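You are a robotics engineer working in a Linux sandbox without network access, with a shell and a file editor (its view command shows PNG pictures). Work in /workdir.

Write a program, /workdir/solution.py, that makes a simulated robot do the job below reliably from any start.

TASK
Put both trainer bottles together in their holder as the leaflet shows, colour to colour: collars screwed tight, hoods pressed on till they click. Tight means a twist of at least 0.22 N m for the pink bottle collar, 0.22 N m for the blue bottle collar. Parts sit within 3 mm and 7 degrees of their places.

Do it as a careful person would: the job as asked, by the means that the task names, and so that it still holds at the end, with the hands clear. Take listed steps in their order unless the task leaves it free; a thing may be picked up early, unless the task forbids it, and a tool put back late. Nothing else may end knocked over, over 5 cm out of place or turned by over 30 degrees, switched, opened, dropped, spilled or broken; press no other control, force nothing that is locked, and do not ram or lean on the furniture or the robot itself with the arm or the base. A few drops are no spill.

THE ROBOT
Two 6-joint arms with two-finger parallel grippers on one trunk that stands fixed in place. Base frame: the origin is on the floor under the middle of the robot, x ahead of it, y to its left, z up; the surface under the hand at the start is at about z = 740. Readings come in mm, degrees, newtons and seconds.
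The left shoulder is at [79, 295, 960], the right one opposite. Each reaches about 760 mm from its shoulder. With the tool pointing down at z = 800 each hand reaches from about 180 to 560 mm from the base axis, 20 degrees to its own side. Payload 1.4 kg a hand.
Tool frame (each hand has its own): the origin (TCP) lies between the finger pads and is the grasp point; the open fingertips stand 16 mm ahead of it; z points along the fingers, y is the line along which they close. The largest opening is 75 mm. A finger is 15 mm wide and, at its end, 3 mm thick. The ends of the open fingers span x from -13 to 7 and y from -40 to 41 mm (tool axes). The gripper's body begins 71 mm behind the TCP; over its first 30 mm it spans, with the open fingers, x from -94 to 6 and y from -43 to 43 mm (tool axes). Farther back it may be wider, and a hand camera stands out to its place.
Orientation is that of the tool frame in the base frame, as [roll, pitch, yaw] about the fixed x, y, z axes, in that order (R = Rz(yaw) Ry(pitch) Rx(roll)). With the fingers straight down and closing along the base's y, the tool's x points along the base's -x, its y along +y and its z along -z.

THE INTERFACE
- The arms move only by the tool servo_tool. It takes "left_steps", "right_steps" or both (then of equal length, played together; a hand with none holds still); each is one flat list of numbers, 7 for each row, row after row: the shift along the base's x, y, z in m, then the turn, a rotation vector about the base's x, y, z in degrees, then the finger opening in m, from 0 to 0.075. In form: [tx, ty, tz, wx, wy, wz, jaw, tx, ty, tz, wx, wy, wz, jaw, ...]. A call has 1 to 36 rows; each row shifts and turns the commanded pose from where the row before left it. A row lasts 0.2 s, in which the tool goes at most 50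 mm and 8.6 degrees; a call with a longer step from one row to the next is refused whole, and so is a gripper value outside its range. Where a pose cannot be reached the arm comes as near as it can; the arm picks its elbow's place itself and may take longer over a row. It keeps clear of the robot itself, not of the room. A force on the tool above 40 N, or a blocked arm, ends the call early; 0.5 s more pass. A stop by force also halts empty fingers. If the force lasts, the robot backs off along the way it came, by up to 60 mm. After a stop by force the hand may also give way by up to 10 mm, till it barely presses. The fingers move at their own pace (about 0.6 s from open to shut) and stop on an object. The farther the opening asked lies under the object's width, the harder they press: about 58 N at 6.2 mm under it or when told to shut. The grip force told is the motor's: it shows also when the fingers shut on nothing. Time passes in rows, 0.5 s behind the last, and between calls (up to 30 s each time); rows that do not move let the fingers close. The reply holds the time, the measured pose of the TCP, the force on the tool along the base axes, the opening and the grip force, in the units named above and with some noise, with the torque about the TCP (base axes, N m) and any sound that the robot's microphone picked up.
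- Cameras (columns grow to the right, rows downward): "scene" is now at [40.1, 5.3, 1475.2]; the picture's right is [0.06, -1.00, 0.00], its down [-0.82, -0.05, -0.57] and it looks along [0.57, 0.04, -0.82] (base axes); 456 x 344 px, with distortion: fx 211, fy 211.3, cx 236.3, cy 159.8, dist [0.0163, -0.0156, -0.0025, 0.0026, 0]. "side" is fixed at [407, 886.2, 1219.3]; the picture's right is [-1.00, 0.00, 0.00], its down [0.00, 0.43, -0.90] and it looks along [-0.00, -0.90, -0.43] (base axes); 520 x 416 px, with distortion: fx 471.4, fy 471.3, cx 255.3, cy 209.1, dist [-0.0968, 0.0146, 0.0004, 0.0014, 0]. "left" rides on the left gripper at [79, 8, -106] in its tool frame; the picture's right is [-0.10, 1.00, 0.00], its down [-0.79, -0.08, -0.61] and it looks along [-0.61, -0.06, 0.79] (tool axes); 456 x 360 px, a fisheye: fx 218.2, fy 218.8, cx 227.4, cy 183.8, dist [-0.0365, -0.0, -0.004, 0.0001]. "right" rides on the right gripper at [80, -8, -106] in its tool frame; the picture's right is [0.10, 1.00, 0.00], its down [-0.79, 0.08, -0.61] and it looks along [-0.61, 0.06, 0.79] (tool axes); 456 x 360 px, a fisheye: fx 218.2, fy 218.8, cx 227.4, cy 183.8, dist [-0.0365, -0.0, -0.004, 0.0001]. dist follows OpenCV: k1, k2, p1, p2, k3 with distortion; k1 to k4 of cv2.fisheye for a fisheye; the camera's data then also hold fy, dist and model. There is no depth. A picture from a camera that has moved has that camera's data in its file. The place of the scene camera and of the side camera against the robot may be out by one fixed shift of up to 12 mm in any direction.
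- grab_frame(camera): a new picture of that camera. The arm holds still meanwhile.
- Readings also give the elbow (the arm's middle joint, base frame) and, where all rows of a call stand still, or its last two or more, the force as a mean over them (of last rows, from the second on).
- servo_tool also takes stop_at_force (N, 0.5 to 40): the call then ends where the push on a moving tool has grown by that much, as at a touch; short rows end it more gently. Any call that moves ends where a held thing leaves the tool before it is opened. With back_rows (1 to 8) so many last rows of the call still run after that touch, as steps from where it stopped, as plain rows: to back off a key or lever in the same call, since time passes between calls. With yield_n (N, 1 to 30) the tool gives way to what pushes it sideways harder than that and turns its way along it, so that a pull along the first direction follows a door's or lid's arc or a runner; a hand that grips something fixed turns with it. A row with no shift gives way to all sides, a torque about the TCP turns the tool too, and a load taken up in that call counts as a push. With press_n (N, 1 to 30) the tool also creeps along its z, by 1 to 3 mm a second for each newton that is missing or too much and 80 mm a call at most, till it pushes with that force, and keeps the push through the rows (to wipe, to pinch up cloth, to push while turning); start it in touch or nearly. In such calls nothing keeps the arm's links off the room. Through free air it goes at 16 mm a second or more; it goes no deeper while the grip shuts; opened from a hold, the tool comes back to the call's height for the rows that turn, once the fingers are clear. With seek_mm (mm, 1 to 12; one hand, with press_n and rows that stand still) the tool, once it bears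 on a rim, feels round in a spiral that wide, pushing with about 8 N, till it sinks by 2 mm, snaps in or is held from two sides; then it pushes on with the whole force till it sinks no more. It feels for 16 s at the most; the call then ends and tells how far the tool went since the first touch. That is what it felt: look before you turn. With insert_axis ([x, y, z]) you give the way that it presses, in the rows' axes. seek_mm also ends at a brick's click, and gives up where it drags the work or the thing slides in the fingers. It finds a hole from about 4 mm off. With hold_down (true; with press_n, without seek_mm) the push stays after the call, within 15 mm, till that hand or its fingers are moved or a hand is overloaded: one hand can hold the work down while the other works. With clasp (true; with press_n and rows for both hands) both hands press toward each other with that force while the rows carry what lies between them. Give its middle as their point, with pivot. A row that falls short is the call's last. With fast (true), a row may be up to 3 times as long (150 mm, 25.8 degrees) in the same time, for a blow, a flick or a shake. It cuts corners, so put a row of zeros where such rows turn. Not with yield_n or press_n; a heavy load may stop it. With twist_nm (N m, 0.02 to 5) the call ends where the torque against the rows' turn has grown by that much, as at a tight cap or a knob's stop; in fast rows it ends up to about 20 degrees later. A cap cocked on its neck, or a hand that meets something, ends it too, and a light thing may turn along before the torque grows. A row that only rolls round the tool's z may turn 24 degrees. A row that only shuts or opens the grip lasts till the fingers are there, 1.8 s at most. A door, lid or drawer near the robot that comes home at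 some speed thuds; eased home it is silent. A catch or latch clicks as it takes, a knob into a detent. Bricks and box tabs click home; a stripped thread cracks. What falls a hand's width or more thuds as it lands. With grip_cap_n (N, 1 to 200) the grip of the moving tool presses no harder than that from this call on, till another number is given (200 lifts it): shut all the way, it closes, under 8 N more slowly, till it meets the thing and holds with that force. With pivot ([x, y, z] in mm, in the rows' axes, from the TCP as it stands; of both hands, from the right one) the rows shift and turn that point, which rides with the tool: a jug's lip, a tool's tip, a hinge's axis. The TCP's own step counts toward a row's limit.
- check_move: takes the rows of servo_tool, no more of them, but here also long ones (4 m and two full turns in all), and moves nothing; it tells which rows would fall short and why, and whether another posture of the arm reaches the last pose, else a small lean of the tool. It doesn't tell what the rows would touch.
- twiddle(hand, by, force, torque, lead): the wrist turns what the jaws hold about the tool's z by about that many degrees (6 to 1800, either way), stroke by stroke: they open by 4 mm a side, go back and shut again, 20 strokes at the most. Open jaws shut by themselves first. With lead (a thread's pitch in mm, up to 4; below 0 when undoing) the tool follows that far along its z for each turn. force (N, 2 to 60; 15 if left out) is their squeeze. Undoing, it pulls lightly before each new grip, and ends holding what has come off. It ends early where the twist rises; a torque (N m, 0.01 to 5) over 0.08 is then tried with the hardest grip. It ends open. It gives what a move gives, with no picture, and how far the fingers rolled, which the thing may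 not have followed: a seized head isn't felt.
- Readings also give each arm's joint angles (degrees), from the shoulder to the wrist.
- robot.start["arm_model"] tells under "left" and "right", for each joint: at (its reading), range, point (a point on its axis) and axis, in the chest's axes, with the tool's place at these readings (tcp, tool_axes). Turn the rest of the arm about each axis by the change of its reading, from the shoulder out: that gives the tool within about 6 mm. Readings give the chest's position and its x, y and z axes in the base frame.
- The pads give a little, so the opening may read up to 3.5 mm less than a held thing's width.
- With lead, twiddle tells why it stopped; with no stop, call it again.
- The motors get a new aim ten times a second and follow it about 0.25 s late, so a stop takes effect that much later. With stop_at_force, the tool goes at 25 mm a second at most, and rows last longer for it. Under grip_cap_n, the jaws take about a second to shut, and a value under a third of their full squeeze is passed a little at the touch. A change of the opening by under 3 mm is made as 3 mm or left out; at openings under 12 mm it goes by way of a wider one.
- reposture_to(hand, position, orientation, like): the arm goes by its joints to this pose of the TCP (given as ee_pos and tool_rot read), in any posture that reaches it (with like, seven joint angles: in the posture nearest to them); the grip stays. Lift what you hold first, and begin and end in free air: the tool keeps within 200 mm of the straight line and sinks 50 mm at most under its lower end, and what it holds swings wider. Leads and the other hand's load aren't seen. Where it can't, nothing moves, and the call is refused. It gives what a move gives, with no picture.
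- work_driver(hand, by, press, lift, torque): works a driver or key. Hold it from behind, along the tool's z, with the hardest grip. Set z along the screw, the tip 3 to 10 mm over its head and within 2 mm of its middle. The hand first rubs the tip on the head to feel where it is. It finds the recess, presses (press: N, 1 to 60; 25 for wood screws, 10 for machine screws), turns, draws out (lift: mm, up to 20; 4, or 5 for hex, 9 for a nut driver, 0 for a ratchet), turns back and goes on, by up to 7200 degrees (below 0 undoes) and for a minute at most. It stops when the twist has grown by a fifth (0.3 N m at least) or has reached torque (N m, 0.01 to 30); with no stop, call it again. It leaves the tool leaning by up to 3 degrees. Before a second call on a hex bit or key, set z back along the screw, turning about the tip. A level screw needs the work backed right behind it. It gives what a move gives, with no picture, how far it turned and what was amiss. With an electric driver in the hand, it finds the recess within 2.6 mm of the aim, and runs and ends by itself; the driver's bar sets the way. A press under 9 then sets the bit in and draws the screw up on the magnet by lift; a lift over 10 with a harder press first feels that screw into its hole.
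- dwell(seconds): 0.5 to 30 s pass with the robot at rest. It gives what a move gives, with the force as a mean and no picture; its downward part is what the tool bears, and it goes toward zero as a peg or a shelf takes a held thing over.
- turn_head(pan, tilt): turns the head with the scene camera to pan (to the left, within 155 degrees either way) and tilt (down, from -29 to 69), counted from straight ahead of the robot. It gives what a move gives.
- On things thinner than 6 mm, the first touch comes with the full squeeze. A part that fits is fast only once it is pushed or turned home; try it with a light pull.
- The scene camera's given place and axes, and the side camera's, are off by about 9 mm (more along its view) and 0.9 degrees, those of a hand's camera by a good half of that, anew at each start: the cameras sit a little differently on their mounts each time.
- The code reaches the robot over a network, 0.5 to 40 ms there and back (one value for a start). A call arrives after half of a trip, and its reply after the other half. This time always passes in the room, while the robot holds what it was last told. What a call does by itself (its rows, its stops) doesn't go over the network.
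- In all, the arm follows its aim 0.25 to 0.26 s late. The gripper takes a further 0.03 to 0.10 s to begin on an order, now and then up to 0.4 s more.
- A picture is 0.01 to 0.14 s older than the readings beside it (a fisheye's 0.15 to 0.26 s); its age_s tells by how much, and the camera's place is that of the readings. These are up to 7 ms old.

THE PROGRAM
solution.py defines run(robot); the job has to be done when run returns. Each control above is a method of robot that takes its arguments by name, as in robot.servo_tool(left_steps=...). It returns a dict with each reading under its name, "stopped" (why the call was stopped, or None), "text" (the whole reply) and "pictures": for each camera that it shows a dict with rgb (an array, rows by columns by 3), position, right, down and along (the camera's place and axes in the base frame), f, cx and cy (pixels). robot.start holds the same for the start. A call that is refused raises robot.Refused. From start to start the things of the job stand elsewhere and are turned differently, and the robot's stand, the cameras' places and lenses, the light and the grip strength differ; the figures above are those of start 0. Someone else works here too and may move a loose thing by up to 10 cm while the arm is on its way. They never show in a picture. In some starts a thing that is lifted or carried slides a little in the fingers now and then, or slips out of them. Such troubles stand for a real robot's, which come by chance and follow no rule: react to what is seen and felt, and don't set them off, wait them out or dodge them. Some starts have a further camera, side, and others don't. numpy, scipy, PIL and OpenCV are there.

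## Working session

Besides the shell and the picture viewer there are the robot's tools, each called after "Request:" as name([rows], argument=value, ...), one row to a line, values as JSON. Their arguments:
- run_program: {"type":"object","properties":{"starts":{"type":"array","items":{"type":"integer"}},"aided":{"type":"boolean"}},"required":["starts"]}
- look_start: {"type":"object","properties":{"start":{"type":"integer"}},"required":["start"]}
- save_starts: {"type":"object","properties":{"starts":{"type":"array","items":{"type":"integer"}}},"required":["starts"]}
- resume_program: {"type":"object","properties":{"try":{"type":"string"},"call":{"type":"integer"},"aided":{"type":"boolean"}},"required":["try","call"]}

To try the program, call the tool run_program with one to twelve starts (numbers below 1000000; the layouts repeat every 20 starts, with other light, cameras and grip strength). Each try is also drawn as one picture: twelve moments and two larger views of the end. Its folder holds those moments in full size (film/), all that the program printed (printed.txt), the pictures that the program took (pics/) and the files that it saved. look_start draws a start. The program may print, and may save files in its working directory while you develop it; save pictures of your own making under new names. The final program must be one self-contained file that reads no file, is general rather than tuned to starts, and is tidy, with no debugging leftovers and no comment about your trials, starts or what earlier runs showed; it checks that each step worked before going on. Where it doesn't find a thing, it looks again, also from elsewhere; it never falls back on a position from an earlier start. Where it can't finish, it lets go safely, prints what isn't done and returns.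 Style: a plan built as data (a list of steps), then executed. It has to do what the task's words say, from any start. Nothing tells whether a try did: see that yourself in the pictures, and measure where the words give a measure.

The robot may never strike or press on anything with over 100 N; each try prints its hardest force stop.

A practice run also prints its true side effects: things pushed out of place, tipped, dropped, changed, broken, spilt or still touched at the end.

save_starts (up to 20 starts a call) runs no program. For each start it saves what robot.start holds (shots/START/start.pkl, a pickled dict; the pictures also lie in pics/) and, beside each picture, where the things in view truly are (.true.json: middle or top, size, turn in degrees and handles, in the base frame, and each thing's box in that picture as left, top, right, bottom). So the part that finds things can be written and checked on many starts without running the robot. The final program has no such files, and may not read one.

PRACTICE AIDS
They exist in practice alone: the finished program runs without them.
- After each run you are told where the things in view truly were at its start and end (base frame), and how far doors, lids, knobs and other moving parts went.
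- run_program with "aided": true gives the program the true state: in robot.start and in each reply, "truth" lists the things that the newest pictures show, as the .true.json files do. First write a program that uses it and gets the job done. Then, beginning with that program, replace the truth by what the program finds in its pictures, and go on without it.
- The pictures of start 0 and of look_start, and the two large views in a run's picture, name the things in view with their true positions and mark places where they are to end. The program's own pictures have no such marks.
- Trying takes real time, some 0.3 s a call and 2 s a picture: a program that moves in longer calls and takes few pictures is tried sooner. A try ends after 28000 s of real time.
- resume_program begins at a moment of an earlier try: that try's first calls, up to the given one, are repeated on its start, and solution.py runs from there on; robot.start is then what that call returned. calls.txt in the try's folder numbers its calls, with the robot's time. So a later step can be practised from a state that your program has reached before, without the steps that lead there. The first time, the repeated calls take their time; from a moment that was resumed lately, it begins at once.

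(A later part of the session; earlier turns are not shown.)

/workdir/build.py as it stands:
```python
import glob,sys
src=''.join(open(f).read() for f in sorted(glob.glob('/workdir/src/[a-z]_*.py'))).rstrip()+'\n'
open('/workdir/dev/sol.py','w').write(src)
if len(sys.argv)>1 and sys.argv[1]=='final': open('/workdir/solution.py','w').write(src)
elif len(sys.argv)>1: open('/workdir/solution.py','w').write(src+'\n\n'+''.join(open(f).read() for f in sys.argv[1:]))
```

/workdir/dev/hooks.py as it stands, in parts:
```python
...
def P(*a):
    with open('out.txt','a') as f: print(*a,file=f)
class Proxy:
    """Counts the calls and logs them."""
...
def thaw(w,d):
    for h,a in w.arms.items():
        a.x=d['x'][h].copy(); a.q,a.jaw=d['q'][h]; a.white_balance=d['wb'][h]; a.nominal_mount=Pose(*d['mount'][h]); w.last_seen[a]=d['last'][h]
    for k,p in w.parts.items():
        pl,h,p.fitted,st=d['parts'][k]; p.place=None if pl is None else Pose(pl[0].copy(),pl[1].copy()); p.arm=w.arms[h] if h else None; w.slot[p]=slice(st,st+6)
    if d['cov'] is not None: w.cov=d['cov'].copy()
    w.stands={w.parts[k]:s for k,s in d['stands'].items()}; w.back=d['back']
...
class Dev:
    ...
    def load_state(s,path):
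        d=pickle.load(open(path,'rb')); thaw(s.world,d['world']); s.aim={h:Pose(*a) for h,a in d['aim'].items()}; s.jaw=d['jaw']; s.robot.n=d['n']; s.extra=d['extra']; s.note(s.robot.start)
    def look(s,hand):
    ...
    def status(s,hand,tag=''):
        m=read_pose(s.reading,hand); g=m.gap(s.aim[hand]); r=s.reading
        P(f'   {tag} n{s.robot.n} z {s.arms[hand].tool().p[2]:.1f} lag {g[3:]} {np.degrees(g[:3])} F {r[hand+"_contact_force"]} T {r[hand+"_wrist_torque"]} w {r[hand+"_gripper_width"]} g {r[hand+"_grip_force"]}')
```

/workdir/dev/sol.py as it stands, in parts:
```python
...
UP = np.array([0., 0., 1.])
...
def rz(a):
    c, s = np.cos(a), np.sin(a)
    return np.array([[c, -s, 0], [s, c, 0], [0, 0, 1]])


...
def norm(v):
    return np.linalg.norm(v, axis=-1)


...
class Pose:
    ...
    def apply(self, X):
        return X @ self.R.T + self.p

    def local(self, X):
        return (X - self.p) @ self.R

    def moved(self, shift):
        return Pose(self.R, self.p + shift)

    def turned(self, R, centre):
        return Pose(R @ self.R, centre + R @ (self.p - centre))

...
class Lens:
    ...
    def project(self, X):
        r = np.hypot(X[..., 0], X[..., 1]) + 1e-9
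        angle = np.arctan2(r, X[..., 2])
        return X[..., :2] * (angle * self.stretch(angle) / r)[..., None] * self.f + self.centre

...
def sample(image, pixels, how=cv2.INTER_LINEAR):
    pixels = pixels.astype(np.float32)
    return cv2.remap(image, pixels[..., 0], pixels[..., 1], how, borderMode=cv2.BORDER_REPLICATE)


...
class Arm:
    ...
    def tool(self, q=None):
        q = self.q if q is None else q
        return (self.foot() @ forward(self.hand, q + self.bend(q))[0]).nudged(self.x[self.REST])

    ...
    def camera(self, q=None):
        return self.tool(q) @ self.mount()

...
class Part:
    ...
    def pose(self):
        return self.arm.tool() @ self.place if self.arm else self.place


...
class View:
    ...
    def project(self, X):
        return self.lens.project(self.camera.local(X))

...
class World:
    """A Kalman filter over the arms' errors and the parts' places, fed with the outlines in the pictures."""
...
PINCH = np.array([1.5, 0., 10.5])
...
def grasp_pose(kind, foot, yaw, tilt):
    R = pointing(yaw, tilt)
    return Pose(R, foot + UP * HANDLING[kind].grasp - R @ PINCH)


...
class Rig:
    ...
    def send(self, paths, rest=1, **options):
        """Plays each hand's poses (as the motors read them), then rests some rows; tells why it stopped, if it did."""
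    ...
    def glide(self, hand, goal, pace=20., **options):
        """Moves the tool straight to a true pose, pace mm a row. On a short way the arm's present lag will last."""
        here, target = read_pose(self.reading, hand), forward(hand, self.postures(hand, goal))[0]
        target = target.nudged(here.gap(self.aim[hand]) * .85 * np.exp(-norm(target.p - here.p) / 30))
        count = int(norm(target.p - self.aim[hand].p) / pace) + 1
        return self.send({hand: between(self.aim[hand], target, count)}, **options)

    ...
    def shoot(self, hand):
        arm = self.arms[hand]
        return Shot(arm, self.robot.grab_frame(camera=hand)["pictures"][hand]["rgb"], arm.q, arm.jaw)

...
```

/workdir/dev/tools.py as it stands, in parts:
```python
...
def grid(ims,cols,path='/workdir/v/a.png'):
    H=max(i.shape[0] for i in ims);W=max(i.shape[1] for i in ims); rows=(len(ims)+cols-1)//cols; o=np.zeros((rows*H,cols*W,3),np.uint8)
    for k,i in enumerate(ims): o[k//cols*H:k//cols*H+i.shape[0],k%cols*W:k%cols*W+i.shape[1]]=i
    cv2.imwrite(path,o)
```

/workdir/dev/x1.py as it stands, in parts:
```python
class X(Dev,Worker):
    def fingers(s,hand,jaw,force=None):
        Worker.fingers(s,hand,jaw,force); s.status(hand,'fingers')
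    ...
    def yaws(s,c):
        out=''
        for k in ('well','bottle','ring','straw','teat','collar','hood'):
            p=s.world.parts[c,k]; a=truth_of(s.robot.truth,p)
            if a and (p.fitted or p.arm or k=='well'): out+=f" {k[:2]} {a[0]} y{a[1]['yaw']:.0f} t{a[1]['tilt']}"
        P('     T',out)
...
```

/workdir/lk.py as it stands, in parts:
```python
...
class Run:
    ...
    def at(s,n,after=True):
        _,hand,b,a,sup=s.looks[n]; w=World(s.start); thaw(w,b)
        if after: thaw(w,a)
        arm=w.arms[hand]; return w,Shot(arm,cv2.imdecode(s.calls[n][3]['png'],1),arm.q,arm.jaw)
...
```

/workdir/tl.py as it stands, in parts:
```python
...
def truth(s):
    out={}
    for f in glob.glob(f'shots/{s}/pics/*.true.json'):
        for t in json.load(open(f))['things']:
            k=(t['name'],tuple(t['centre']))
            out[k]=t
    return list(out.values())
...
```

View /workdir/start0/pics/000_side.png

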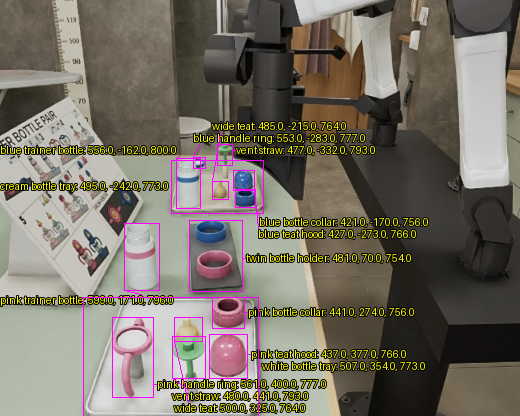

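View /workdir/runs/008_start44/film.png

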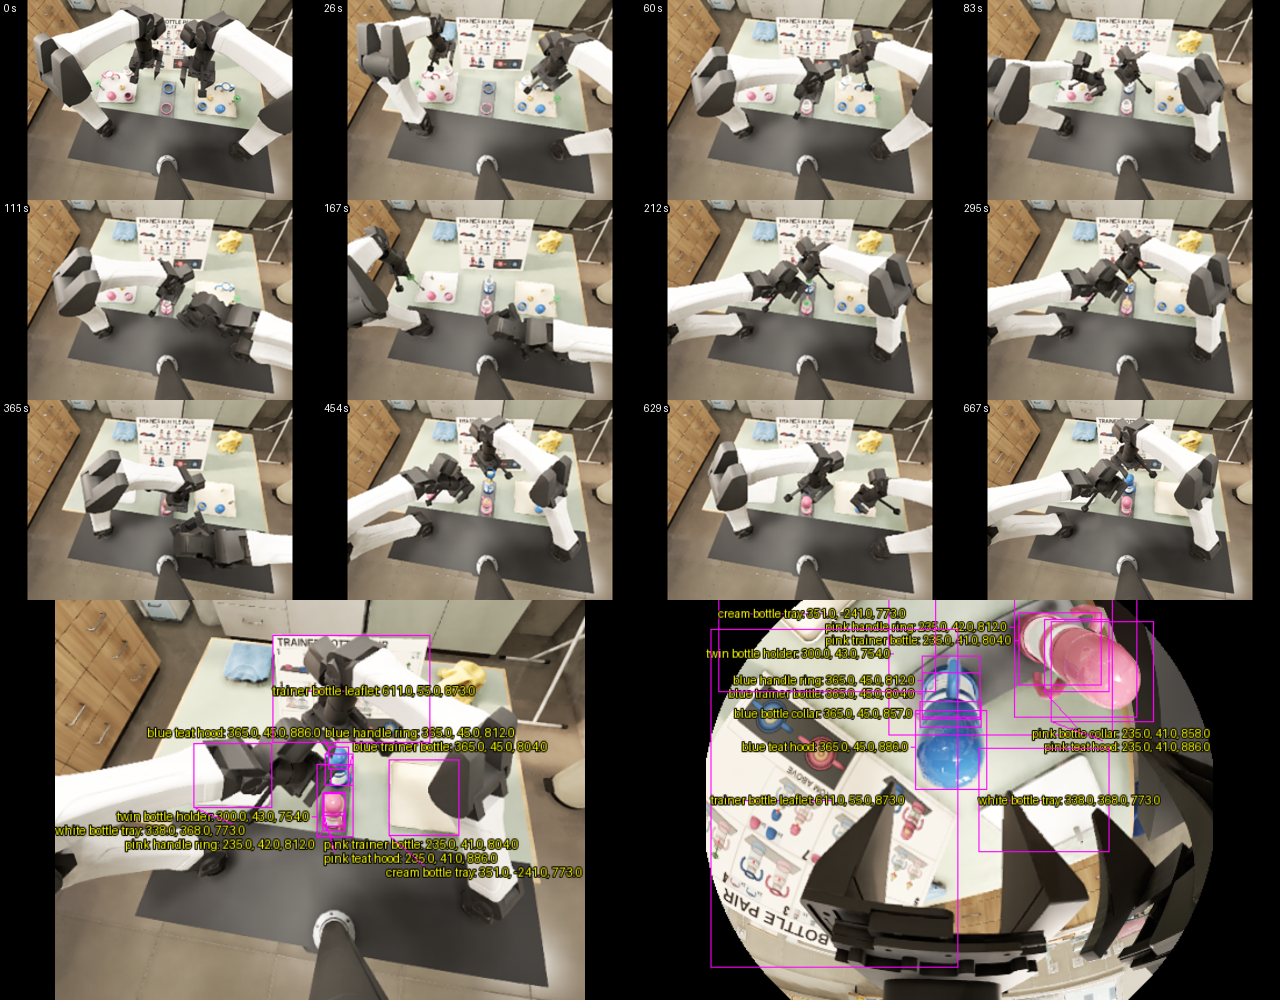

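```bash
cd /workdir; awk '/===== pink collar/,/===== blue collar/' runs/008_start44/out.txt | cut -c1-230 | head -120
```

```text
===== pink collar ('left', 0, np.float64(-40.0), np.float64(-50.0))
  look 341 r pwe0 pbo5 pri6 pst0 pte9 bwe9 bbo9 bri10 bte10 bco2 bho4 
  look 342 l pwe10 pbo9 pri10 pte9 pco7 pho8 
  look 344 l pwe10 pbo9 pri9 pte7 pco7 pho8 
  look 346 l pwe10 pbo10 pri8 pco7 pho10 
   fingers n349 z 766.4 lag [ 2.3 -2.  -1.9] [-0.4 -0.3  0.1] F [-0.5, 0.7, 2.5] T [-0.03, -0.01, -0.02] w 51.0 g 18.1
  look 351 l pwe10 pbo9 pri10 pte9 pco10 pho8  | held collar 0.97 in [ 1.6  0.  21.3] lean 0.2 off [ 45.5 243.3 -44.8] true [ 43. 242.] z[799.0, 824.0] t0
  look 353 l pwe9 pbo6 pri8 pst0 pte9 pco9 bwe9 bbo7 bri8 bst0 bte9  | held collar 0.95 in [ 2.1  0.1 20.8] lean 0.8 off [-3.3  0.5 80.4] true [-3. -1.] z[924.0, 949.0] t1
  look 354 r pwe0 pbo5 pri7 pst0 pte10 pco10 bwe9 bbo9 bri9 bte10 bco2 bho4  | held collar 0.95 in [ 1.9  0.  21. ] lean 0.8 off [-3.1  0.2 80.1] true [-3. -1.] z[924.0, 949.0] t1
  look 356 l pwe9 pbo7 pri9 pst0 pte8 pco9 bwe9 bbo6 bri9 bst0 bte10 bco6  | held collar 0.95 in [ 1.9  0.  20.9] lean 0.6 off [-1.5  0.3 64.3] true [-1.  0.] z[908.0, 934.0] t0
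  look 357 r pwe0 pbo5 pri7 pst0 pte10 pco10 bwe9 bbo9 bri9 bte10 bco2 bho4  | held collar 0.95 in [ 2.   0.  20.8] lean 0.6 off [-1.4  0.3 64.5] true [-1.  0.] z[908.0, 934.0] t0
  look 359 l pwe9 pbo8 pri10 pte6 pco9 bwe9 bbo8 bri9 bst0 bte9  | held collar 0.89 in [ 2.  -0.  20.8] lean 0.6 off [-2.1  1.3 33.5] true [-2.  1.] z[877.0, 903.0] t1
  look 360 r pwe0 pbo5 pri7 pst0 pte9 pco10 bwe9 bbo9 bri9 bte10 bco2 bho4  | held collar 0.98 in [ 2.   0.  20.8] lean 0.7 off [-2.   1.3 33.6] true [-2.  1.] z[877.0, 903.0] t1
  look 362 l pwe8 pbo8 pri10 pte7 pco9 bwe9 bbo9 bri10 bst0 bte8  | held collar 0.90 in [ 2.  -0.  20.8] lean 0.1 off [-1.2  0.8 26.1] true [-1.  0.] z[870.0, 895.0] t0
  look 363 r pwe0 pbo5 pri7 pst0 pte8 pco9 bwe9 bbo9 bri9 bte7 bco2 bho4  | held collar 0.90 in [ 2.  -0.  20.8] lean 0.1 off [-1.2  0.8 26. ] true [-1.  0.] z[870.0, 895.0] t0
  look 365 l pwe8 pbo8 pri10 pte7 pco9 bwe9 bbo8 bri9 bst0 bte8  | held collar 0.88 in [ 2.  -0.  20.8] lean 0.2 off [-1.2  0.7 24.4] true [-1.  0.] z[868.0, 894.0] t0
  look 366 r pwe0 pbo5 pri7 pst0 pte6 pco9 bwe9 bbo9 bri9 bte7 bco2 bho4  | held collar 0.88 in [ 2.  -0.  20.8] lean 0.3 off [-1.1  0.7 24.4] true [-1.  0.] z[868.0, 894.0] t0
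  look 368 l pwe9 pbo8 pri10 pte8 pco9 bwe9 bbo9 bri9 bst0 bte9  | held collar 0.91 in [ 2.  -0.  20.8] lean 0.0 off [ 0.8  0.8 24.5] true [1. 0.] z[868.0, 894.0] t0
  look 369 r pwe0 pbo5 pri7 pst0 pte8 pco8 bwe9 bbo9 bri9 bte7 bco2 bho4  | held collar 0.84 in [ 1.9 -0.  20.8] lean 0.0 off [ 0.8  0.7 24.5] true [1. 0.] z[868.0, 894.0] t0
  look 371 l pwe9 pbo8 pri10 pte7 pco9 bwe9 bbo8 bri9 bst0 bte8  | held collar 0.89 in [ 2.  -0.  20.8] lean 0.1 off [ 0.7  0.4 25.1] true [1. 0.] z[868.0, 894.0] t1
  look 372 r pwe0 pbo5 pri7 pst0 pte8 pco9 bwe9 bbo9 bri9 bte7 bco2 bho4  | held collar 0.93 in [ 1.9 -0.  20.8] lean 0.1 off [ 0.8  0.4 25.1] true [1. 0.] z[868.0, 894.0] t1
#### state hover_pink_collar call 372 t=323.3
   before n372 z 891.7 lag [ 1.  -1.7 -0.5] [-0.3 -0.1 -0.1] F [1.7, 0.1, -0.8] T [-0.01, -0.02, -0.02] w 50.9 g 17.7
   STOP 373 stopped in row 4 (left hand): the force on the tool changed by as much as was asked; the commanded pose now lies on the row's line, as far along as the tool got
   lowered [-1.5  0.4 17.8] n373 z 884.4 lag [0. 0. 0.] [0. 0. 0.] F [-1.3, 0.5, -0.2] T [0.0, 0.02, 0.03] w 50.9 g 18.4
  look 374 l pwe9 pbo8 pri10 pte9 pco9 bwe9 bbo8 bri9 bst0 bte10  | held collar 0.88 in [ 1.9 -0.  20.9] lean 0.4 off [-1.3  0.6 18.1] true [-1.  0.] z[862.0, 887.0] t1
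  look 375 r pwe0 pbo5 pri7 pte2 pco9 bwe9 bbo9 bri9 bte8 bco2 bho4  | held collar 0.91 in [ 1.9 -0.  20.9] lean 0.4 off [-1.2  0.5 17.9] true [-1.  0.] z[862.0, 887.0] t1
  look 377 l pwe9 pbo8 pri10 pte6 pco9 bwe9 bbo9 bri9 bst0 bte8  | held collar 0.88 in [ 1.9 -0.  20.9] lean 0.2 off [ 1.  -0.7 24.9] true [ 1. -1.] z[868.0, 894.0] t1
  look 378 r pwe0 pbo5 pri7 pst0 pte7 pco8 bwe9 bbo9 bri9 bte6 bco2 bho4  | held collar 0.80 in [ 1.9 -0.  20.9] lean 0.2 off [ 1.1 -0.7 24.8] true [ 2. -1.] z[868.0, 894.0] t1
  look 380 l pwe9 pbo8 pri10 pte7 pco9 bwe9 bbo9 bri9 bst0 bte8  | held collar 0.88 in [ 1.9 -0.  20.9] lean 0.2 off [ 0.5  0.2 25.4] true [1. 0.] z[869.0, 894.0] t0
  look 381 r pwe0 pbo5 pri7 pst0 pte8 pco9 bwe9 bbo9 bri9 bte7 bco2 bho4  | held collar 0.89 in [ 1.8 -0.  20.9] lean 0.2 off [ 0.5  0.1 25.4] true [1. 0.] z[869.0, 894.0] t0
#### state hover_pink_collar call 381 t=327.2
   before n381 z 892.1 lag [-1.4  0.3 -0.3] [ 0.  -0.1 -0.1] F [-0.4, 0.9, -1.6] T [-0.02, 0.02, -0.04] w 50.9 g 18.1
   STOP 382 stopped in row 7 (left hand): the force on the tool changed by as much as was asked; the commanded pose now lies on the row's line, as far along as the tool got
   lowered [-0.2  0.8  7.2] n382 z 873.9 lag [0. 0. 0.] [0. 0. 0.] F [0.7, 0.3, 0.3] T [-0.03, -0.01, -0.02] w 50.9 g 17.8
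  look 383 l pwe8 pbo8 pri9 pte9 pco9 bwe9 bbo9 bri9 bst0 bte10  | held collar 0.86 in [ 1.9 -0.  20.9] lean 0.2 off [-0.4  0.7  7.3] true [0. 0.] z[851.0, 876.0] t0
  look 384 r pwe0 pbo5 pri6 pco9 bbo9 bri9 bte5 bco2 bho4  | held collar 0.86 in [ 1.8 -0.  21. ] lean 0.2 off [-0.3  0.6  7.1] true [0. 0.] z[851.0, 876.0] t0
#### state down_pink_collar call 384 t=329.4
     T  we [235.   40.7 754. ] y2 t0 bo [235.  41. 804.] y-94 t0 ri [236.  42. 812.] y-178 t0 st [236.  41. 824.] y-164 t0 te [236.  41. 881.] y-147 t0 co [235.  41. 864.] y-93 t0
stroke 60.0 -90.0 0
   turn 40 off [-0.4 -0.3  6.6] n385 z 873.3 lag [ 0.4  0.4 -2.3] [-0.2  0.2 -0.6] F [1.3, -2.1, 7.0] T [-0.1, 0.1, 0.01] w 50.9 g 18.0
  look 386 r pwe0 pbo5 pri6 pco8 bbo9 bri9 bte6 bco2 bho4  | held collar 0.76 in [ 1.8 -0.  21. ] lean 0.4 off [-0.5  0.1  6.5] true [0. 0.] z[851.0, 876.0] t0
     T  we [235.   40.7 754. ] y2 t0 bo [235.  41. 804.] y-96 t0 ri [235.  41. 812.] y179 t0 st [235.  41. 824.] y-167 t0 te [235.  40. 881.] y-149 t0 co [235.  41. 863.] y-132 t0
   fingers n387 z 873.9 lag [ 0.1 -0.2 -2.9] [-0.1  0.2 -0.6] F [-0.2, 0.3, 0.1] T [-0.02, 0.03, 0.03] w 65.9 g 0.0
  look 388 r pwe0 pbo5 pri6 pco6 bbo9 bri9 bte6 bco2 bho2 
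     T  we [235.   40.7 754. ] y2 t0 bo [236.  41. 804.] y-96 t0 ri [236.  41. 812.] y179 t0 st [236.  41. 824.] y-167 t0 te [236.  41. 881.] y-149 t0 co [236.  41. 863.] y-132 t0
  look 390 l pwe8 pbo8 pri6 pte6 pco10 bwe9 bbo9 bri9 bst0 bte10 bco10 
   fingers n392 z 874.8 lag [-0.6 -0.  -0.3] [ 0.  -0.2  0. ] F [1.7, -0.3, 0.2] T [0.02, -0.01, 0.03] w 51.1 g 31.6
   turn 53 off [-0.2 -0.6  6.1] n393 z 873.9 lag [ 0.1  0.6 -2.1] [-0.1 -0.1 -0.5] F [2.4, -1.7, 5.5] T [-0.03, -0.08, 0.04] w 51.1 g 31.5
   turn 113 off [-0.5  0.1  5.2] n394 z 873.0 lag [ 0.4 -0.2 -1.7] [ 0.2 -0.3 -0.5] F [-0.8, 1.9, 6.4] T [-0.06, 0.02, 0.03] w 51.1 g 30.6
   turn 150 off [-0.2 -0.3  4.9] n395 z 872.8 lag [ 0.   0.3 -1.8] [-0.  -0.3 -0.6] F [1.5, -3.4, 8.2] T [-0.14, 0.06, 0.06] w 51.1 g 31.3
  look 396 r pwe0 pbo4 pri3 pco7 bbo9 bri8 bte6 bco2 bho4  | held collar 0.66 in [ 2.   0.1 22.1] lean 0.5 off [-0.1 -0.4  4.9] true [0. 0.] z[849.0, 875.0] t0
     T  we [235.   40.7 754. ] y2 t0 bo [235.  40. 804.] y-105 t0 ri [236.  40. 812.] y171 t0 st [235.  40. 824.] y-176 t0 te [235.  40. 881.] y-158 t0 co [235.  40. 862.] y78 t0
   fingers n397 z 873.5 lag [-0.2 -0.1 -2.6] [-0.  -0.4 -0.6] F [1.3, 0.0, 0.5] T [0.01, 0.0, -0.02] w 66.1 g 0.1
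  look 398 r pwe0 pbo4 pri3 pco6 bwe8 bbo9 bri8 bte6 bco2 bho4 
     T  we [235.   40.7 754. ] y2 t0 bo [236.  40. 804.] y-105 t0 ri [236.  41. 812.] y171 t0 st [236.  40. 824.] y-176 t0 te [236.  40. 881.] y-158 t0 co [236.  40. 862.] y78 t0
  look 400 l pwe9 pbo7 pri4 pte5 pco10 bwe9 bbo8 bri9 bst0 bte10 bco10 
   fingers n402 z 873.1 lag [ 0.3 -0.2  0.7] [ 0.  -0.3 -0.1] F [-0.2, 0.8, 0.7] T [-0.04, 0.0, 0.0] w 50.9 g 30.7
   turn 53 off [-0.6 -0.1  4.9] n403 z 872.2 lag [ 0.5  0.  -2. ] [ 0.2 -0.4 -0.4] F [-1.6, 2.6, 3.3] T [-0.02, -0.06, 0.07] w 50.9 g 31.0
   turn 113 off [-1.2 -0.3  4.3] n404 z 871.6 lag [ 1.   0.3 -1.9] [-0.1 -0.4 -0.5] F [-0.8, 2.4, 6.9] T [-0.09, -0.05, 0.06] w 50.9 g 30.8
   turn 150 off [-1.   0.1  4.1] n405 z 871.4 lag [ 0.9 -0.  -2.1] [-0.3 -0.2 -0.5] F [1.4, -1.8, 7.8] T [-0.15, 0.12, 0.1] w 50.9 g 31.1
  look 406 r pwe0 pbo4 pri3 pco7 bwe8 bbo9 bri7 bte6 bco2 bho4  | held collar 0.71 in [ 1.6 -0.1 21.4] lean 1.0 off [-0.2 -0.3  4.1] true [-1.  0.] z[848.0, 874.0] t1
     T  we [235.   40.7 754. ] y2 t0 bo [236.  40. 804.] y-110 t1 ri [236.  41. 812.] y165 t1 st [235.  40. 824.] y179 t1 te [235.  40. 881.] y-163 t1 co [235.  40. 861.] y-72 t1
   fingers n407 z 871.9 lag [ 1.  -0.  -2.8] [-0.3 -0.3 -0.5] F [0.6, -0.4, 0.4] T [-0.03, -0.01, 0.02] w 65.9 g 0.0
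  look 408 r pwe0 pbo4 pri3 pco6 bwe8 bbo10 bri7 bte6 bco2 bho4 
     T  we [235.   40.7 754. ] y2 t0 bo [236.  41. 804.] y-110 t0 ri [236.  41. 812.] y165 t0 st [236.  41. 824.] y179 t0 te [236.  41. 881.] y-164 t0 co [236.  41. 861.] y-72 t0
  look 410 l pwe9 pbo8 pri4 pte5 pco10 bwe8 bbo9 bri9 bst0 bte10 bco10 
   fingers n412 z 872.7 lag [ 0.4 -0.2  0.6] [ 0.1 -0.1  0.1] F [0.4, 0.6, -0.5] T [-0.05, -0.02, -0.02] w 50.5 g 30.9
   turn 55 off [-1.3 -0.3  3.6] n413 z 871.5 lag [ 1.2  0.3 -1.8] [ 0.  -0.2 -0.3] F [-1.4, 1.8, 6.4] T [0.04, -0.05, 0.02] w 50.5 g 30.6
   turn 118 off [-0.9  0.8  3.3] n414 z 871.2 lag [ 0.8 -0.8 -2. ] [-0.1 -0.3 -0.5] F [0.2, 0.1, 5.9] T [-0.06, 0.04, 0.05] w 50.5 g 30.4
   turn 150 off [-0.4  0.7  3.1] n415 z 871.0 lag [ 0.3 -0.7 -2. ] [-0.2 -0.2 -0.5] F [0.1, 2.6, 5.5] T [-0.1, 0.09, 0.05] w 50.5 g 30.0
  look 416 r pwe0 pbo5 pri4 pco8 bwe7 bbo9 bri7 bte5 bco2 bho4  | held collar 0.78 in [ 0.5  0.3 22.5] lean 0.9 off [-0.1 -0.3  2.2] true [-1.  0.] z[847.0, 872.0] t0
     T  we [235.   40.7 754. ] y2 t0 bo [236.  40. 804.] y-114 t0 ri [235.  40. 812.] y161 t0 st [235.  40. 824.] y175 t0 te [235.  40. 881.] y-168 t0 co [235.  40. 860.] y139 t0
   fingers n417 z 871.2 lag [ 0.2 -0.6 -2.8] [-0.2 -0.3 -0.6] F [0.2, -0.1, 0.7] T [0.0, 0.05, 0.02] w 66.5 g 0.0
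  look 418 r pwe0 pbo4 pri3 pco6 bbo10 bri7 bte6 bco2 bho4 
     T  we [235.   40.7 754. ] y2 t0 bo [236.  40. 804.] y-114 t0 ri [236.  40. 812.] y161 t0 st [235.  41. 824.] y175 t0 te [236.  40. 881.] y-168 t0 co [236.  40. 860.] y139 t0
  look 420 l pwe8 pbo3 pri2 pte6 pco10 bwe8 bbo9 bri9 bst0 bte10 bco10 
   fingers n422 z 870.7 lag [-0.1 -0.   1. ] [ 0.  -0.2 -0. ] F [-0.5, -0.3, 0.9] T [0.01, 0.0, 0.01] w 50.2 g 30.4
   turn 53 off [-1.1 -0.2  1.9] n423 z 869.4 lag [ 1.   0.3 -1.7] [-0.2 -0.3 -0.6] F [-1.9, 1.9, 6.4] T [0.06, -0.12, 0.05] w 50.2 g 29.8
   turn 113 off [-0.7  0.4  1.1] n424 z 868.6 lag [ 0.6 -0.4 -1.4] [-0.1 -0.3 -0.5] F [-0.2, 1.5, 5.8] T [-0.07, 0.01, 0.0] w 50.2 g 30.4
   turn 150 off [-0.5  0.7  1.1] n425 z 868.7 lag [ 0.5 -0.7 -1.8] [-0.1 -0.  -0.5] F [-0.4, 1.2, 6.1] T [-0.09, 0.08, 0.04] w 50.2 g 29.7
  look 426 r pwe0 pbo5 pri4 pco8 bwe7 bbo10 bri7 bte5 bco2 bho4  | held collar 0.80 in [ 1.4  0.6 22. ] lean 0.2 off [-0.2 -0.3  0.6] true [0. 0.] z[846.0, 872.0] t1
     T  we [235.   40.7 754. ] y2 t0 bo [235.  40. 804.] y-122 t1 ri [235.  40. 812.] y154 t1 st [235.  41. 824.] y167 t1 te [235.  40. 881.] y-175 t1 co [235.  40. 859.] y-10 t1
   fingers n427 z 869.0 lag [ 0.3 -1.1 -2.5] [-0.1 -0.  -0.6] F [0.7, -0.2, 0.2] T [0.03, 0.04, -0.02] w 66.2 g 0.1
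  look 428 r pwe0 pbo5 pri3 pco5 bwe7 bbo10 bri7 bco2 bho4 
     T  we [235.   40.7 754. ] y2 t0 bo [236.  41. 804.] y-122 t0 ri [236.  41. 812.] y154 t0 st [236.  41. 824.] y166 t0 te [236.  40. 881.] y-177 t0 co [236.  41. 859.] y-10 t0
  look 430 l pwe9 pbo6 pri4 pte6 pco9 bwe8 bbo9 bri9 bst0 bte10 bco10 
   fingers n432 z 868.2 lag [ 0.8 -1.5  1.4] [-0.1 -0.   0. ] F [-0.1, -0.8, 0.6] T [0.02, 0.0, 0.01] w 50.8 g 30.6
   turn 53 off [-0.8  0.1  0.6] n433 z 867.0 lag [ 0.6 -0.1 -1.7] [ 0.  -0.4 -0.7] F [-0.1, 1.7, 4.3] T [0.08, -0.12, 0.04] w 50.8 g 30.2
   turn 113 off [-0.5  0.2 -0.2] n434 z 866.2 lag [ 0.4 -0.1 -1.4] [-0.2 -0.2 -0.5] F [-0.8, 2.6, 3.1] T [0.01, -0.05, 0.05] w 50.8 g 30.3
   turn 150 off [-0.4  0.8 -0.6] n435 z 865.8 lag [ 0.5 -0.7 -1.4] [-0.5  0.4 -0.8] F [0.2, -1.8, 5.9] T [-0.1, -0.03, 0.07] w 50.8 g 30.0
  look 436 r pwe0 pbo4 pri5 pco7 bwe8 bbo9 bri6 bco2 bho4  | held collar 0.66 in [ 1.2 -0.5 20.5] lean 0.7 off [-0.1 -0.2 -0.9] true [0. 0.] z[845.0, 870.0] t0
     T  we [235.   40.7 754. ] y2 t0 bo [236.  41. 804.] y-150 t0 ri [236.  42. 812.] y126 t0 st [236.  42. 824.] y136 t0 te [235.  41. 881.] y154 t0 co [236.  41. 858.] y-160 t0
   fingers n437 z 864.4 lag [ 0.5 -0.8 -0.7] [-0.2  0.1 -0.1] F [0.9, -0.9, 0.9] T [0.03, -0.03, 0.05] w 65.8 g 0.1
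  look 438 r pwe0 pbo5 pri4 pco4 bwe8 bbo9 bri7 bco2 bho4 
     T  we [235.   40.7 754. ] y2 t0 bo [236.  41. 804.] y-150 t0 ri [236.  42. 812.] y126 t0 st [235.  42. 824.] y136 t0 te [235.  42. 881.] y153 t0 co [236.  41. 858.] y-160 t0
  look 440 l pwe9 pbo9 pri4 pte8 pco8 bwe9 bbo8 bri9 bst0 bte10 bco10 
   fingers n442 z 867.6 lag [ 0.4 -0.9  1. ] [-0.  -0.2 -0.2] F [-0.4, 0.2, -0.7] T [0.04, 0.0, 0.02] w 51.0 g 30.4
   turn 53 off [-1.9 -0.1 -0.9] n443 z 865.9 lag [ 1.9  0.1 -1.2] [ 0.1 -0.2 -0.7] F [-1.0, 2.0, 5.7] T [0.15, -0.06, 0.03] w 51.0 g 30.6
   turn 113 off [-0.9  0.6 -1. ] n444 z 865.8 lag [ 0.9 -0.5 -1.6] [-0.4 -0.  -0.5] F [1.8, 0.2, 6.6] T [-0.11, -0.04, 0.02] w 51.0 g 30.6
   turn 150 off [-0.7  0.9 -1. ] n445 z 865.8 lag [ 0.8 -0.8 -1.9] [-0.2  0.4 -0.8] F [1.3, -1.3, 9.7] T [-0.1, 0.04, 0.07] w 51.0 g 30.6
  look 446 r pwe0 pbo4 pri4 pco8 bwe9 bbo9 bri10 bte3 bco2 bho4  | held collar 0.79 in [ 0.6 -0.3 21. ] lean 0.4 off [-0.5 -0.6 -0.6] true [-1.  0.] z[844.0, 869.0] t0
     T  we [235.   40.7 754. ] y2 t0 bo [236.  41. 803.] y120 t0 ri [236.  41. 812.] y35 t0 st [236.  41. 823.] y46 t0 te [236.  41. 880.] y63 t0 co [235.  41. 857.] y51 t0
   fingers n447 z 866.3 lag [ 0.6 -1.3 -2.3] [-0.3  0.4 -0.9] F [-0.5, -1.3, 0.9] T [0.0, 0.04, -0.01] w 66.0 g 0.2
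  look 448 r pwe0 pbo4 pri3 pco6 bwe9 bbo9 bri9 bco2 bho4 
     T  we [235.   40.7 754. ] y2 t0 bo [236.  41. 804.] y120 t0 ri [236.  41. 812.] y35 t0 st [236.  41. 824.] y46 t0 te [236.  41. 881.] y63 t0 co [236.  41. 858.] y51 t0
  look 450 l pwe9 pbo7 pri3 pte8 pco7 bwe10 bbo8 bri9 bst0 bte8 bco10 
  look 451 r pwe0 pbo4 pri4 pte9 pco9 bwe9 bbo9 bri10 bte9 bco2 bho4 
      pink well [227.1  41.7 741.2] lean 0.3 yaw -4 true [235.   40.7 754. ] [740.0, 768.0] 2.0 0
      pink bottle [227.1  41.7 749. ] lean 0.2 yaw 4 true [236.  41. 804.] [748.0, 860.0] 120.0 0
      pink ring [226.9  42.1 837.9] lean 0.2 yaw 0 true [236.  41. 812.] [781.0, 844.0] 35.0 0
      pink straw [226.6  42.  775. ] lean 0.6 yaw -89 true [236.  41. 824.] [775.0, 872.0] 46.0 0
      pink teat [226.7  41.8 862.6] lean 2.3 yaw -75 true [236.  41. 881.] [861.0, 901.0] 63.0 0
      pink collar [226.6  41.6 846. ] lean 0.3 yaw 133 true [236.  41. 858.] [845.0, 870.0] 51.0 0
#### state done_pink_collar call 451 t=430.5
===== blue collar ('right', 10, np.float64(60.0), np.float64(40.0))
```

```bash
cd /workdir; ls -la v pics | head -60; cat tl.py dev/tools.py; python3 -c "
import tl,numpy as np
for n in range(20):
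    T=tl.truth(n)
    h=[t for t in T if 'holder' in t['name']][0] if isinstance(T,list) else None
    print(n,h['centre'],h['yaw'],[ (t['name'][:6],t['centre'],t['yaw']) for t in T if 'tray' in t['name'] or 'leaflet' in t['name']])
"
```

```text
pics:
total 8
drwxr-xr-x 2 agent agent 4096 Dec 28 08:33 .
drwxr-xr-x 9 agent agent 4096 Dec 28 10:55 ..

v:
total 13984
drwxr-xr-x 2 agent agent    4096 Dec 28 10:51 .
drwxr-xr-x 9 agent agent    4096 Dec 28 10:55 ..
-rw-r--r-- 1 agent agent 3365580 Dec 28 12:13 a.png
-rw-r--r-- 1 agent agent 2638632 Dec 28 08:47 all.png
-rw-r--r-- 1 agent agent 2084389 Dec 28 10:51 col.pkl
-rw-r--r-- 1 agent agent 1506182 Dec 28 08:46 s0_left.png
-rw-r--r-- 1 agent agent 1438665 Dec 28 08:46 s0_right.png
-rw-r--r-- 1 agent agent 1364044 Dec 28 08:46 s0_scene.png
-rw-r--r-- 1 agent agent 1900072 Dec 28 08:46 s0_side.png
import json,glob,pickle,numpy as np
def truth(s):
    out={}
    for f in glob.glob(f'shots/{s}/pics/*.true.json'):
        for t in json.load(open(f))['things']:
            k=(t['name'],tuple(t['centre']))
            out[k]=t
    return list(out.values())
if __name__=='__main__':
  for s in range(20):
    d=pickle.load(open(f'shots/{s}/start.pkl','rb'))
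    print('==',s,list(d['pictures']),d['left_ee_pos'],d['right_ee_pos'],d['head pan, tilt'],d['chest position'])
    T=sorted(truth(s),key=lambda t:t['name'])
    print('; '.join(f"{t['name'].replace('bottle ','').replace('trainer ','')} {[int(x) for x in t['centre']]} {int(t['yaw'])}" for t in T))
import sys,pickle,time; sys.path.insert(0,'/workdir/dev')
from sol import *
np.set_printoptions(precision=1,suppress=True,linewidth=190)
def truth_poses(T):
    """{(colour,kind):[poses]} from a truth list"""
    out={}
    for t in T:
        n=t['name']; c=np.array(t['centre'],float); z=t['foot_top_z']; R=rz(np.radians(t['yaw'])); col='pink' if 'pink' in n else 'blue'; f=np.r_[c[:2],z[0]]
        def add(col,k,p): out.setdefault((col,k),[]).append(Pose(R,p))
        if 'holder' in n: add('pink','well',f-R[:,0]*65); add('blue','well',f+R[:,0]*65)
        elif 'collar' in n: add(col,'collar',c-UP*12.5)
        elif 'hood' in n: add(col,'hood',c-UP*22)
        elif 'wide teat' in n: add('pink','teat',c-UP*20); add('blue','teat',c-UP*20)
        elif 'straw' in n: add('pink','straw',c-UP*49); add('blue','straw',c-UP*49)
        elif 'ring' in n: add(col,'ring',c+UP*26)
        elif 'trainer bottle' in n and 'leaf' not in n: add(col,'bottle',c-UP*56)
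    return out
def errors(w,T):
    tp=truth_poses(T); out={}
    for k,p in w.parts.items():
        if p.place is not None and k in tp:
            t=min(tp[k],key=lambda t:norm(t.p-p.pose.p)); out[k]=np.r_[p.pose.p-t.p,np.degrees(wrap(p.pose.yaw-t.yaw,np.pi)) if k[1]=='ring' else p.pose.lean]
    return out
def overlay(w,shot,sc=3,view=None):
    view=view or w.view(shot); im=cv2.resize(shot.rgb[:,:,::-1],None,fx=sc,fy=sc,interpolation=cv2.INTER_CUBIC)
    for p in w.known():
        pose=p.pose; o=view.visible(p,pose,w.blockers(view,p,pose))
        if len(o[0])<3: continue
        U,n,_=view.trace(pose,o); off,s=view.edges(p.paint,U,n,o[2],2)
        for u,m,d,k in zip(U,n,off,s):
            a=tuple(np.round((u+.5)*sc-.5).astype(int)); cv2.circle(im,a,1,(0,0,0) if k>.1 else (0,255,255),-1)
            if k>.1 and abs(d)>.6: cv2.line(im,a,tuple(np.round((u+m*d+.5)*sc-.5).astype(int)),(0,0,255),1)
    return im[::-1,::-1]
def grid(ims,cols,path='/workdir/v/a.png'):
    H=max(i.shape[0] for i in ims);W=max(i.shape[1] for i in ims); rows=(len(ims)+cols-1)//cols; o=np.zeros((rows*H,cols*W,3),np.uint8)
    for k,i in enumerate(ims): o[k//cols*H:k//cols*H+i.shape[0],k%cols*W:k%cols*W+i.shape[1]]=i
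    cv2.imwrite(path,o)
0 [481.0, 70.0, 754.0] -82.0 [('white ', [507.0, 354.0, 773.0], -89.0), ('cream ', [495.0, -242.0, 773.0], -85.0)]
1 [436.0, 78.0, 754.0] -42.0 [('cream ', [437.0, -222.0, 773.0], -94.0), ('white ', [436.0, 350.0, 773.0], -92.0), ('traine', [724.0, 23.0, 873.0], -89.0)]
2 [534.0, 7.0, 754.0] 102.0 [('cream ', [494.0, -273.0, 773.0], -93.0), ('white ', [490.0, 290.0, 773.0], -90.0)]
3 [414.0, 59.0, 754.0] -30.0 [('cream ', [466.0, -282.0, 773.0], -91.0), ('white ', [438.0, 309.0, 773.0], -88.0), ('traine', [727.0, -2.0, 873.0], -90.0)]
4 [300.0, 43.0, 754.0] 2.0 [('cream ', [351.0, -243.0, 773.0], -89.0), ('white ', [338.0, 368.0, 773.0], -83.0), ('traine', [611.0, 56.0, 873.0], -84.0)]
5 [485.0, -96.0, 754.0] -64.0 [('cream ', [490.0, -370.0, 773.0], -90.0), ('white ', [491.0, 182.0, 773.0], -91.0)]
6 [431.0, 52.0, 754.0] -174.0 [('cream ', [451.0, -238.0, 773.0], -83.0), ('white ', [448.0, 321.0, 773.0], -96.0)]
7 [320.0, 26.0, 754.0] 151.0 [('white ', [340.0, 340.0, 773.0], -90.0), ('cream ', [344.0, -242.0, 773.0], -84.0), ('traine', [611.0, 38.0, 873.0], -98.0)]
8 [449.0, -36.0, 754.0] 158.0 [('cream ', [447.0, -303.0, 773.0], -91.0), ('white ', [449.0, 265.0, 773.0], -103.0), ('traine', [720.0, -19.0, 873.0], -85.0)]
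9 [488.0, 125.0, 754.0] 38.0 [('white ', [497.0, 395.0, 773.0], -88.0), ('cream ', [490.0, -196.0, 773.0], -90.0)]
10 [394.0, 49.0, 754.0] -94.0 [('cream ', [392.0, -229.0, 773.0], -91.0), ('white ', [394.0, 347.0, 773.0], -97.0), ('traine', [678.0, 25.0, 873.0], -85.0)]
11 [387.0, -67.0, 754.0] 42.0 [('cream ', [390.0, -320.0, 773.0], -90.0), ('white ', [400.0, 259.0, 773.0], -89.0), ('traine', [681.0, -28.0, 873.0], -89.0)]
12 [451.0, 78.0, 754.0] 160.0 [('white ', [464.0, 359.0, 773.0], -96.0), ('cream ', [449.0, -244.0, 773.0], -99.0), ('traine', [725.0, 59.0, 873.0], -88.0)]
13 [350.0, 109.0, 754.0] 169.0 [('white ', [356.0, 419.0, 773.0], -84.0), ('cream ', [337.0, -170.0, 773.0], -91.0), ('traine', [626.0, 110.0, 873.0], -91.0)]
14 [368.0, 11.0, 754.0] 17.0 [('cream ', [351.0, -301.0, 773.0], -88.0), ('white ', [340.0, 240.0, 773.0], -90.0), ('traine', [627.0, -79.0, 873.0], -89.0)]
15 [403.0, 0.0, 754.0] -176.0 [('cream ', [398.0, -286.0, 773.0], -83.0), ('white ', [403.0, 284.0, 773.0], -89.0), ('traine', [669.0, 0.0, 873.0], -93.0)]
16 [484.0, 64.0, 754.0] 3.0 [('cream ', [490.0, -220.0, 773.0], -90.0), ('white ', [490.0, 340.0, 773.0], -90.0)]
17 [327.0, -21.0, 754.0] -41.0 [('cream ', [353.0, -288.0, 773.0], -90.0), ('white ', [346.0, 288.0, 773.0], -86.0), ('traine', [629.0, -10.0, 873.0], -79.0)]
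18 [479.0, -63.0, 754.0] 97.0 [('cream ', [509.0, -333.0, 773.0], -88.0), ('white ', [489.0, 245.0, 773.0], -94.0)]
19 [313.0, 71.0, 754.0] -55.0 [('white ', [337.0, 369.0, 773.0], -85.0), ('cream ', [353.0, -215.0, 773.0], -87.0), ('traine', [616.0, 33.0, 873.0], -98.0)]
```

```bash
cd /workdir; ls runs; ls runs/001_start*/ runs/001_start*/pics | head -70
```

```text
002_start1
003_start1
004_start1
004_start9
005_start1
006_start1
006_start10
006_start15
006_start2
006_start4
007_start20
007_start23
007_start25
007_start26
007_start27
007_start28
007_start31
007_start32
007_start33
007_start36
007_start37
007_start38
008_start42
008_start44
008_start47
008_start50
008_start53
008_start56ls: cannot access 'runs/001_start*/': No such file or directory
ls: cannot access 'runs/001_start*/pics': No such file or directory
```

```bash
cd /workdir; ls runs/002_start1/pics runs/003_start1/pics runs/004_start1/pics runs/004_start9/pics| head -100 | tr '\n' ' '; ls runs/002_start1 runs/003_start1
```

```text
runs/002_start1/pics: 000_left.json 000_left.png 000_right.json 000_right.png 000_scene.json 000_scene.png 000_side.json 000_side.png  runs/003_start1/pics: 000_left.json 000_left.png 000_right.json 000_right.png 000_scene.json 000_scene.png 000_side.json 000_side.png 051_left.json 051_left.png 056_left.json 056_left.png 057_side.json 057_side.png  runs/004_start1/pics: 000_left.json 000_left.png 000_right.json 000_right.png 000_scene.json 000_scene.png 000_side.json 000_side.png 004_scene.json 004_scene.png 006_left.json 006_left.png 008_left.json 008_left.png 010_left.json 010_left.png 013_left.json 013_left.png 015_left.json 015_left.png 017_left.json 017_left.png 020_left.json 020_left.png 022_left.json 022_left.png 025_left.json 025_left.png 027_left.json 027_left.png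 030_left.json 030_left.png 034_left.json 034_left.png 036_left.json 036_left.png 040_left.json 040_left.png 043_left.json 043_left.png 045_left.json 045_left.png 047_left.json 047_left.png 050_left.json 050_left.png 052_left.json 052_left.png 055_left.json 055_left.png 057_left.json 057_left.png 060_left.json 060_left.png 062_left.json 062_left.png 066_left.json 066_left.png 069_left.json 069_left.png 071_left.json 071_left.png 074_left.json 074_left.png 077_right.json 077_right.png 079_right.json 079_right.png 082_right.json 082_right.png 084_right.json 084_right.png 086_right.json runs/002_start1:
pics

runs/003_start1:
calls.txt
film
film.png
pics
printed.txt
solution.py
```

```bash
cd /workdir; cat > t_leaf.py <<'E'
from lk import *
r=Run('/workdir/runs/008_start44'); c=np.array([603,55,874.]); R=rz(np.radians(6)); right=-R[:,1]; up=R@[.57,0,.82]; nrm=np.cross(right,up)
u,v=np.meshgrid(np.arange(-260,260,.4),np.arange(175,-175,-.4)); X=c+u[...,None]*right+v[...,None]*up
acc=[]
for n in r.looks:
    _,hand,b,a,sup=r.looks[n]; w,s=None,None
    acc.append(n)
w=World(r.start); best=[]
for n in acc:
    _,hand,b,a,sup=r.looks[n]; thaw(w,b); cam=w.arms[hand].camera(); L=cam.local(c); best.append((norm(L)/max(.05,L[2]/norm(L))**2,n))
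best.sort(); print(best[:8]); ims=[]
for _,n in (best[0],best[6]):
    w,s=r.at(n); U=s.arm.lens.project(s.arm.camera().local(X)); ims.append(sample(s.rgb[:,:,::-1].copy(),U,cv2.INTER_CUBIC))
grid(ims[:1],1)
E
python3 t_leaf.py
```

```text
[(np.float64(440.55266024566123), 142), (np.float64(448.0990024648083), 145), (np.float64(451.683506640819), 158), (np.float64(454.00542406439223), 151), (np.float64(455.670556904181), 148), (np.float64(469.08238011969917), 550), (np.float64(472.8813086990573), 154), (np.float64(500.0500109602243), 465)]
```

View /workdir/v/a.png

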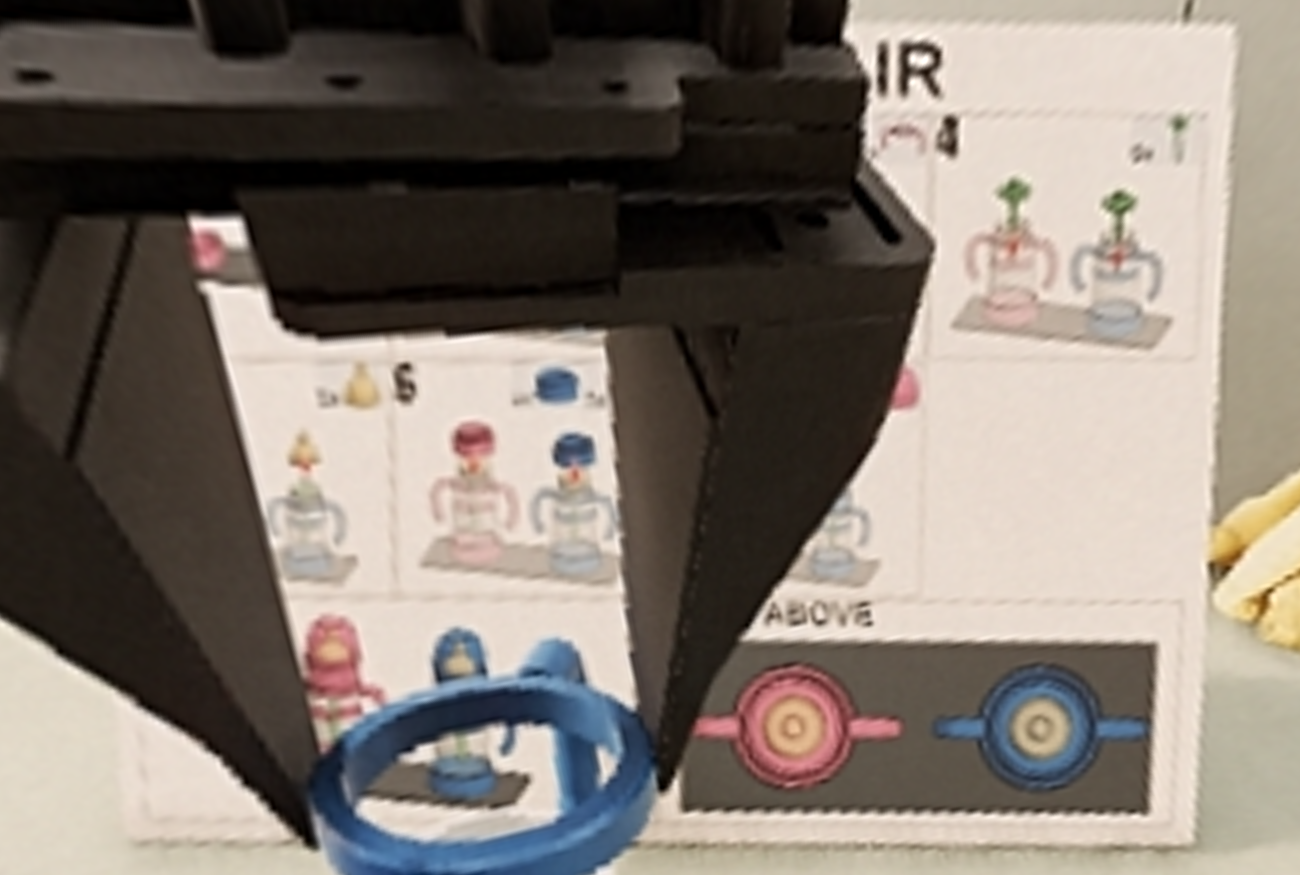

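```bash
cd /workdir; cat dev/x2.py; cat > dev/x3.py <<'E'
def run(robot):
    s=X(Proxy(robot)); s.load_state('/workdir/runs/008_start44/state_done_pink_collar.pkl')
    try:
        hand='left'; arm=s.arms[hand]; part=s.world.parts['pink','collar']
        s.look('right'); s.yaws('pink')
        for F in (8,20,30,36):
            s.glide(hand,grasp_pose('collar',part.pose.p+UP*(65 if F==8 else 0),-10,0)); s.look(hand)
            s.glide(hand,grasp_pose('collar',part.pose.p,-10,0)); s.glide(hand,grasp_pose('collar',part.pose.p,-10,0)); s.fingers(hand,0,200)
            for k in range(12):
                f=s.reading[hand+'_contact_force'][2]
                if f>F-1.5: break
                s.send({hand:[s.aim[hand].moved(-UP*min(4,(F-f)/3.5))]},rest=3); s.status(hand,'press')
            for k in range(4):
                a=s.aim[hand]; s.send({hand:[a.turned(rz(-np.radians(15)),a.apply(PINCH))]},rest=4); s.status(hand,f'F{F} turn')
                if k%2: s.shoot('right'); s.yaws('pink')
            s.glide(hand,arm.tool().moved(UP*(F/3))); s.status(hand,'eased'); s.fingers(hand,68); s.shoot('right'); s.yaws('pink')
    except Exception: P(traceback.format_exc())
E
python3 build.py dev/hooks.py dev/x1.py dev/x3.py
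```

```text
def run(robot):
    s=Rig(Proxy(robot))
    for x, y, z, yaw, tilt in SURVEY:
        goals = {hand: inverse(hand, Pose(pointing(g * yaw, tilt), np.array([x, g * y, z]))) for hand, g in SIDE.items()}
        s.send({hand: s.sweep(hand, [s.arms[hand].q, goal]) for hand, goal in goals.items()})
        [s.shoot(hand) for hand in SIDE]
```

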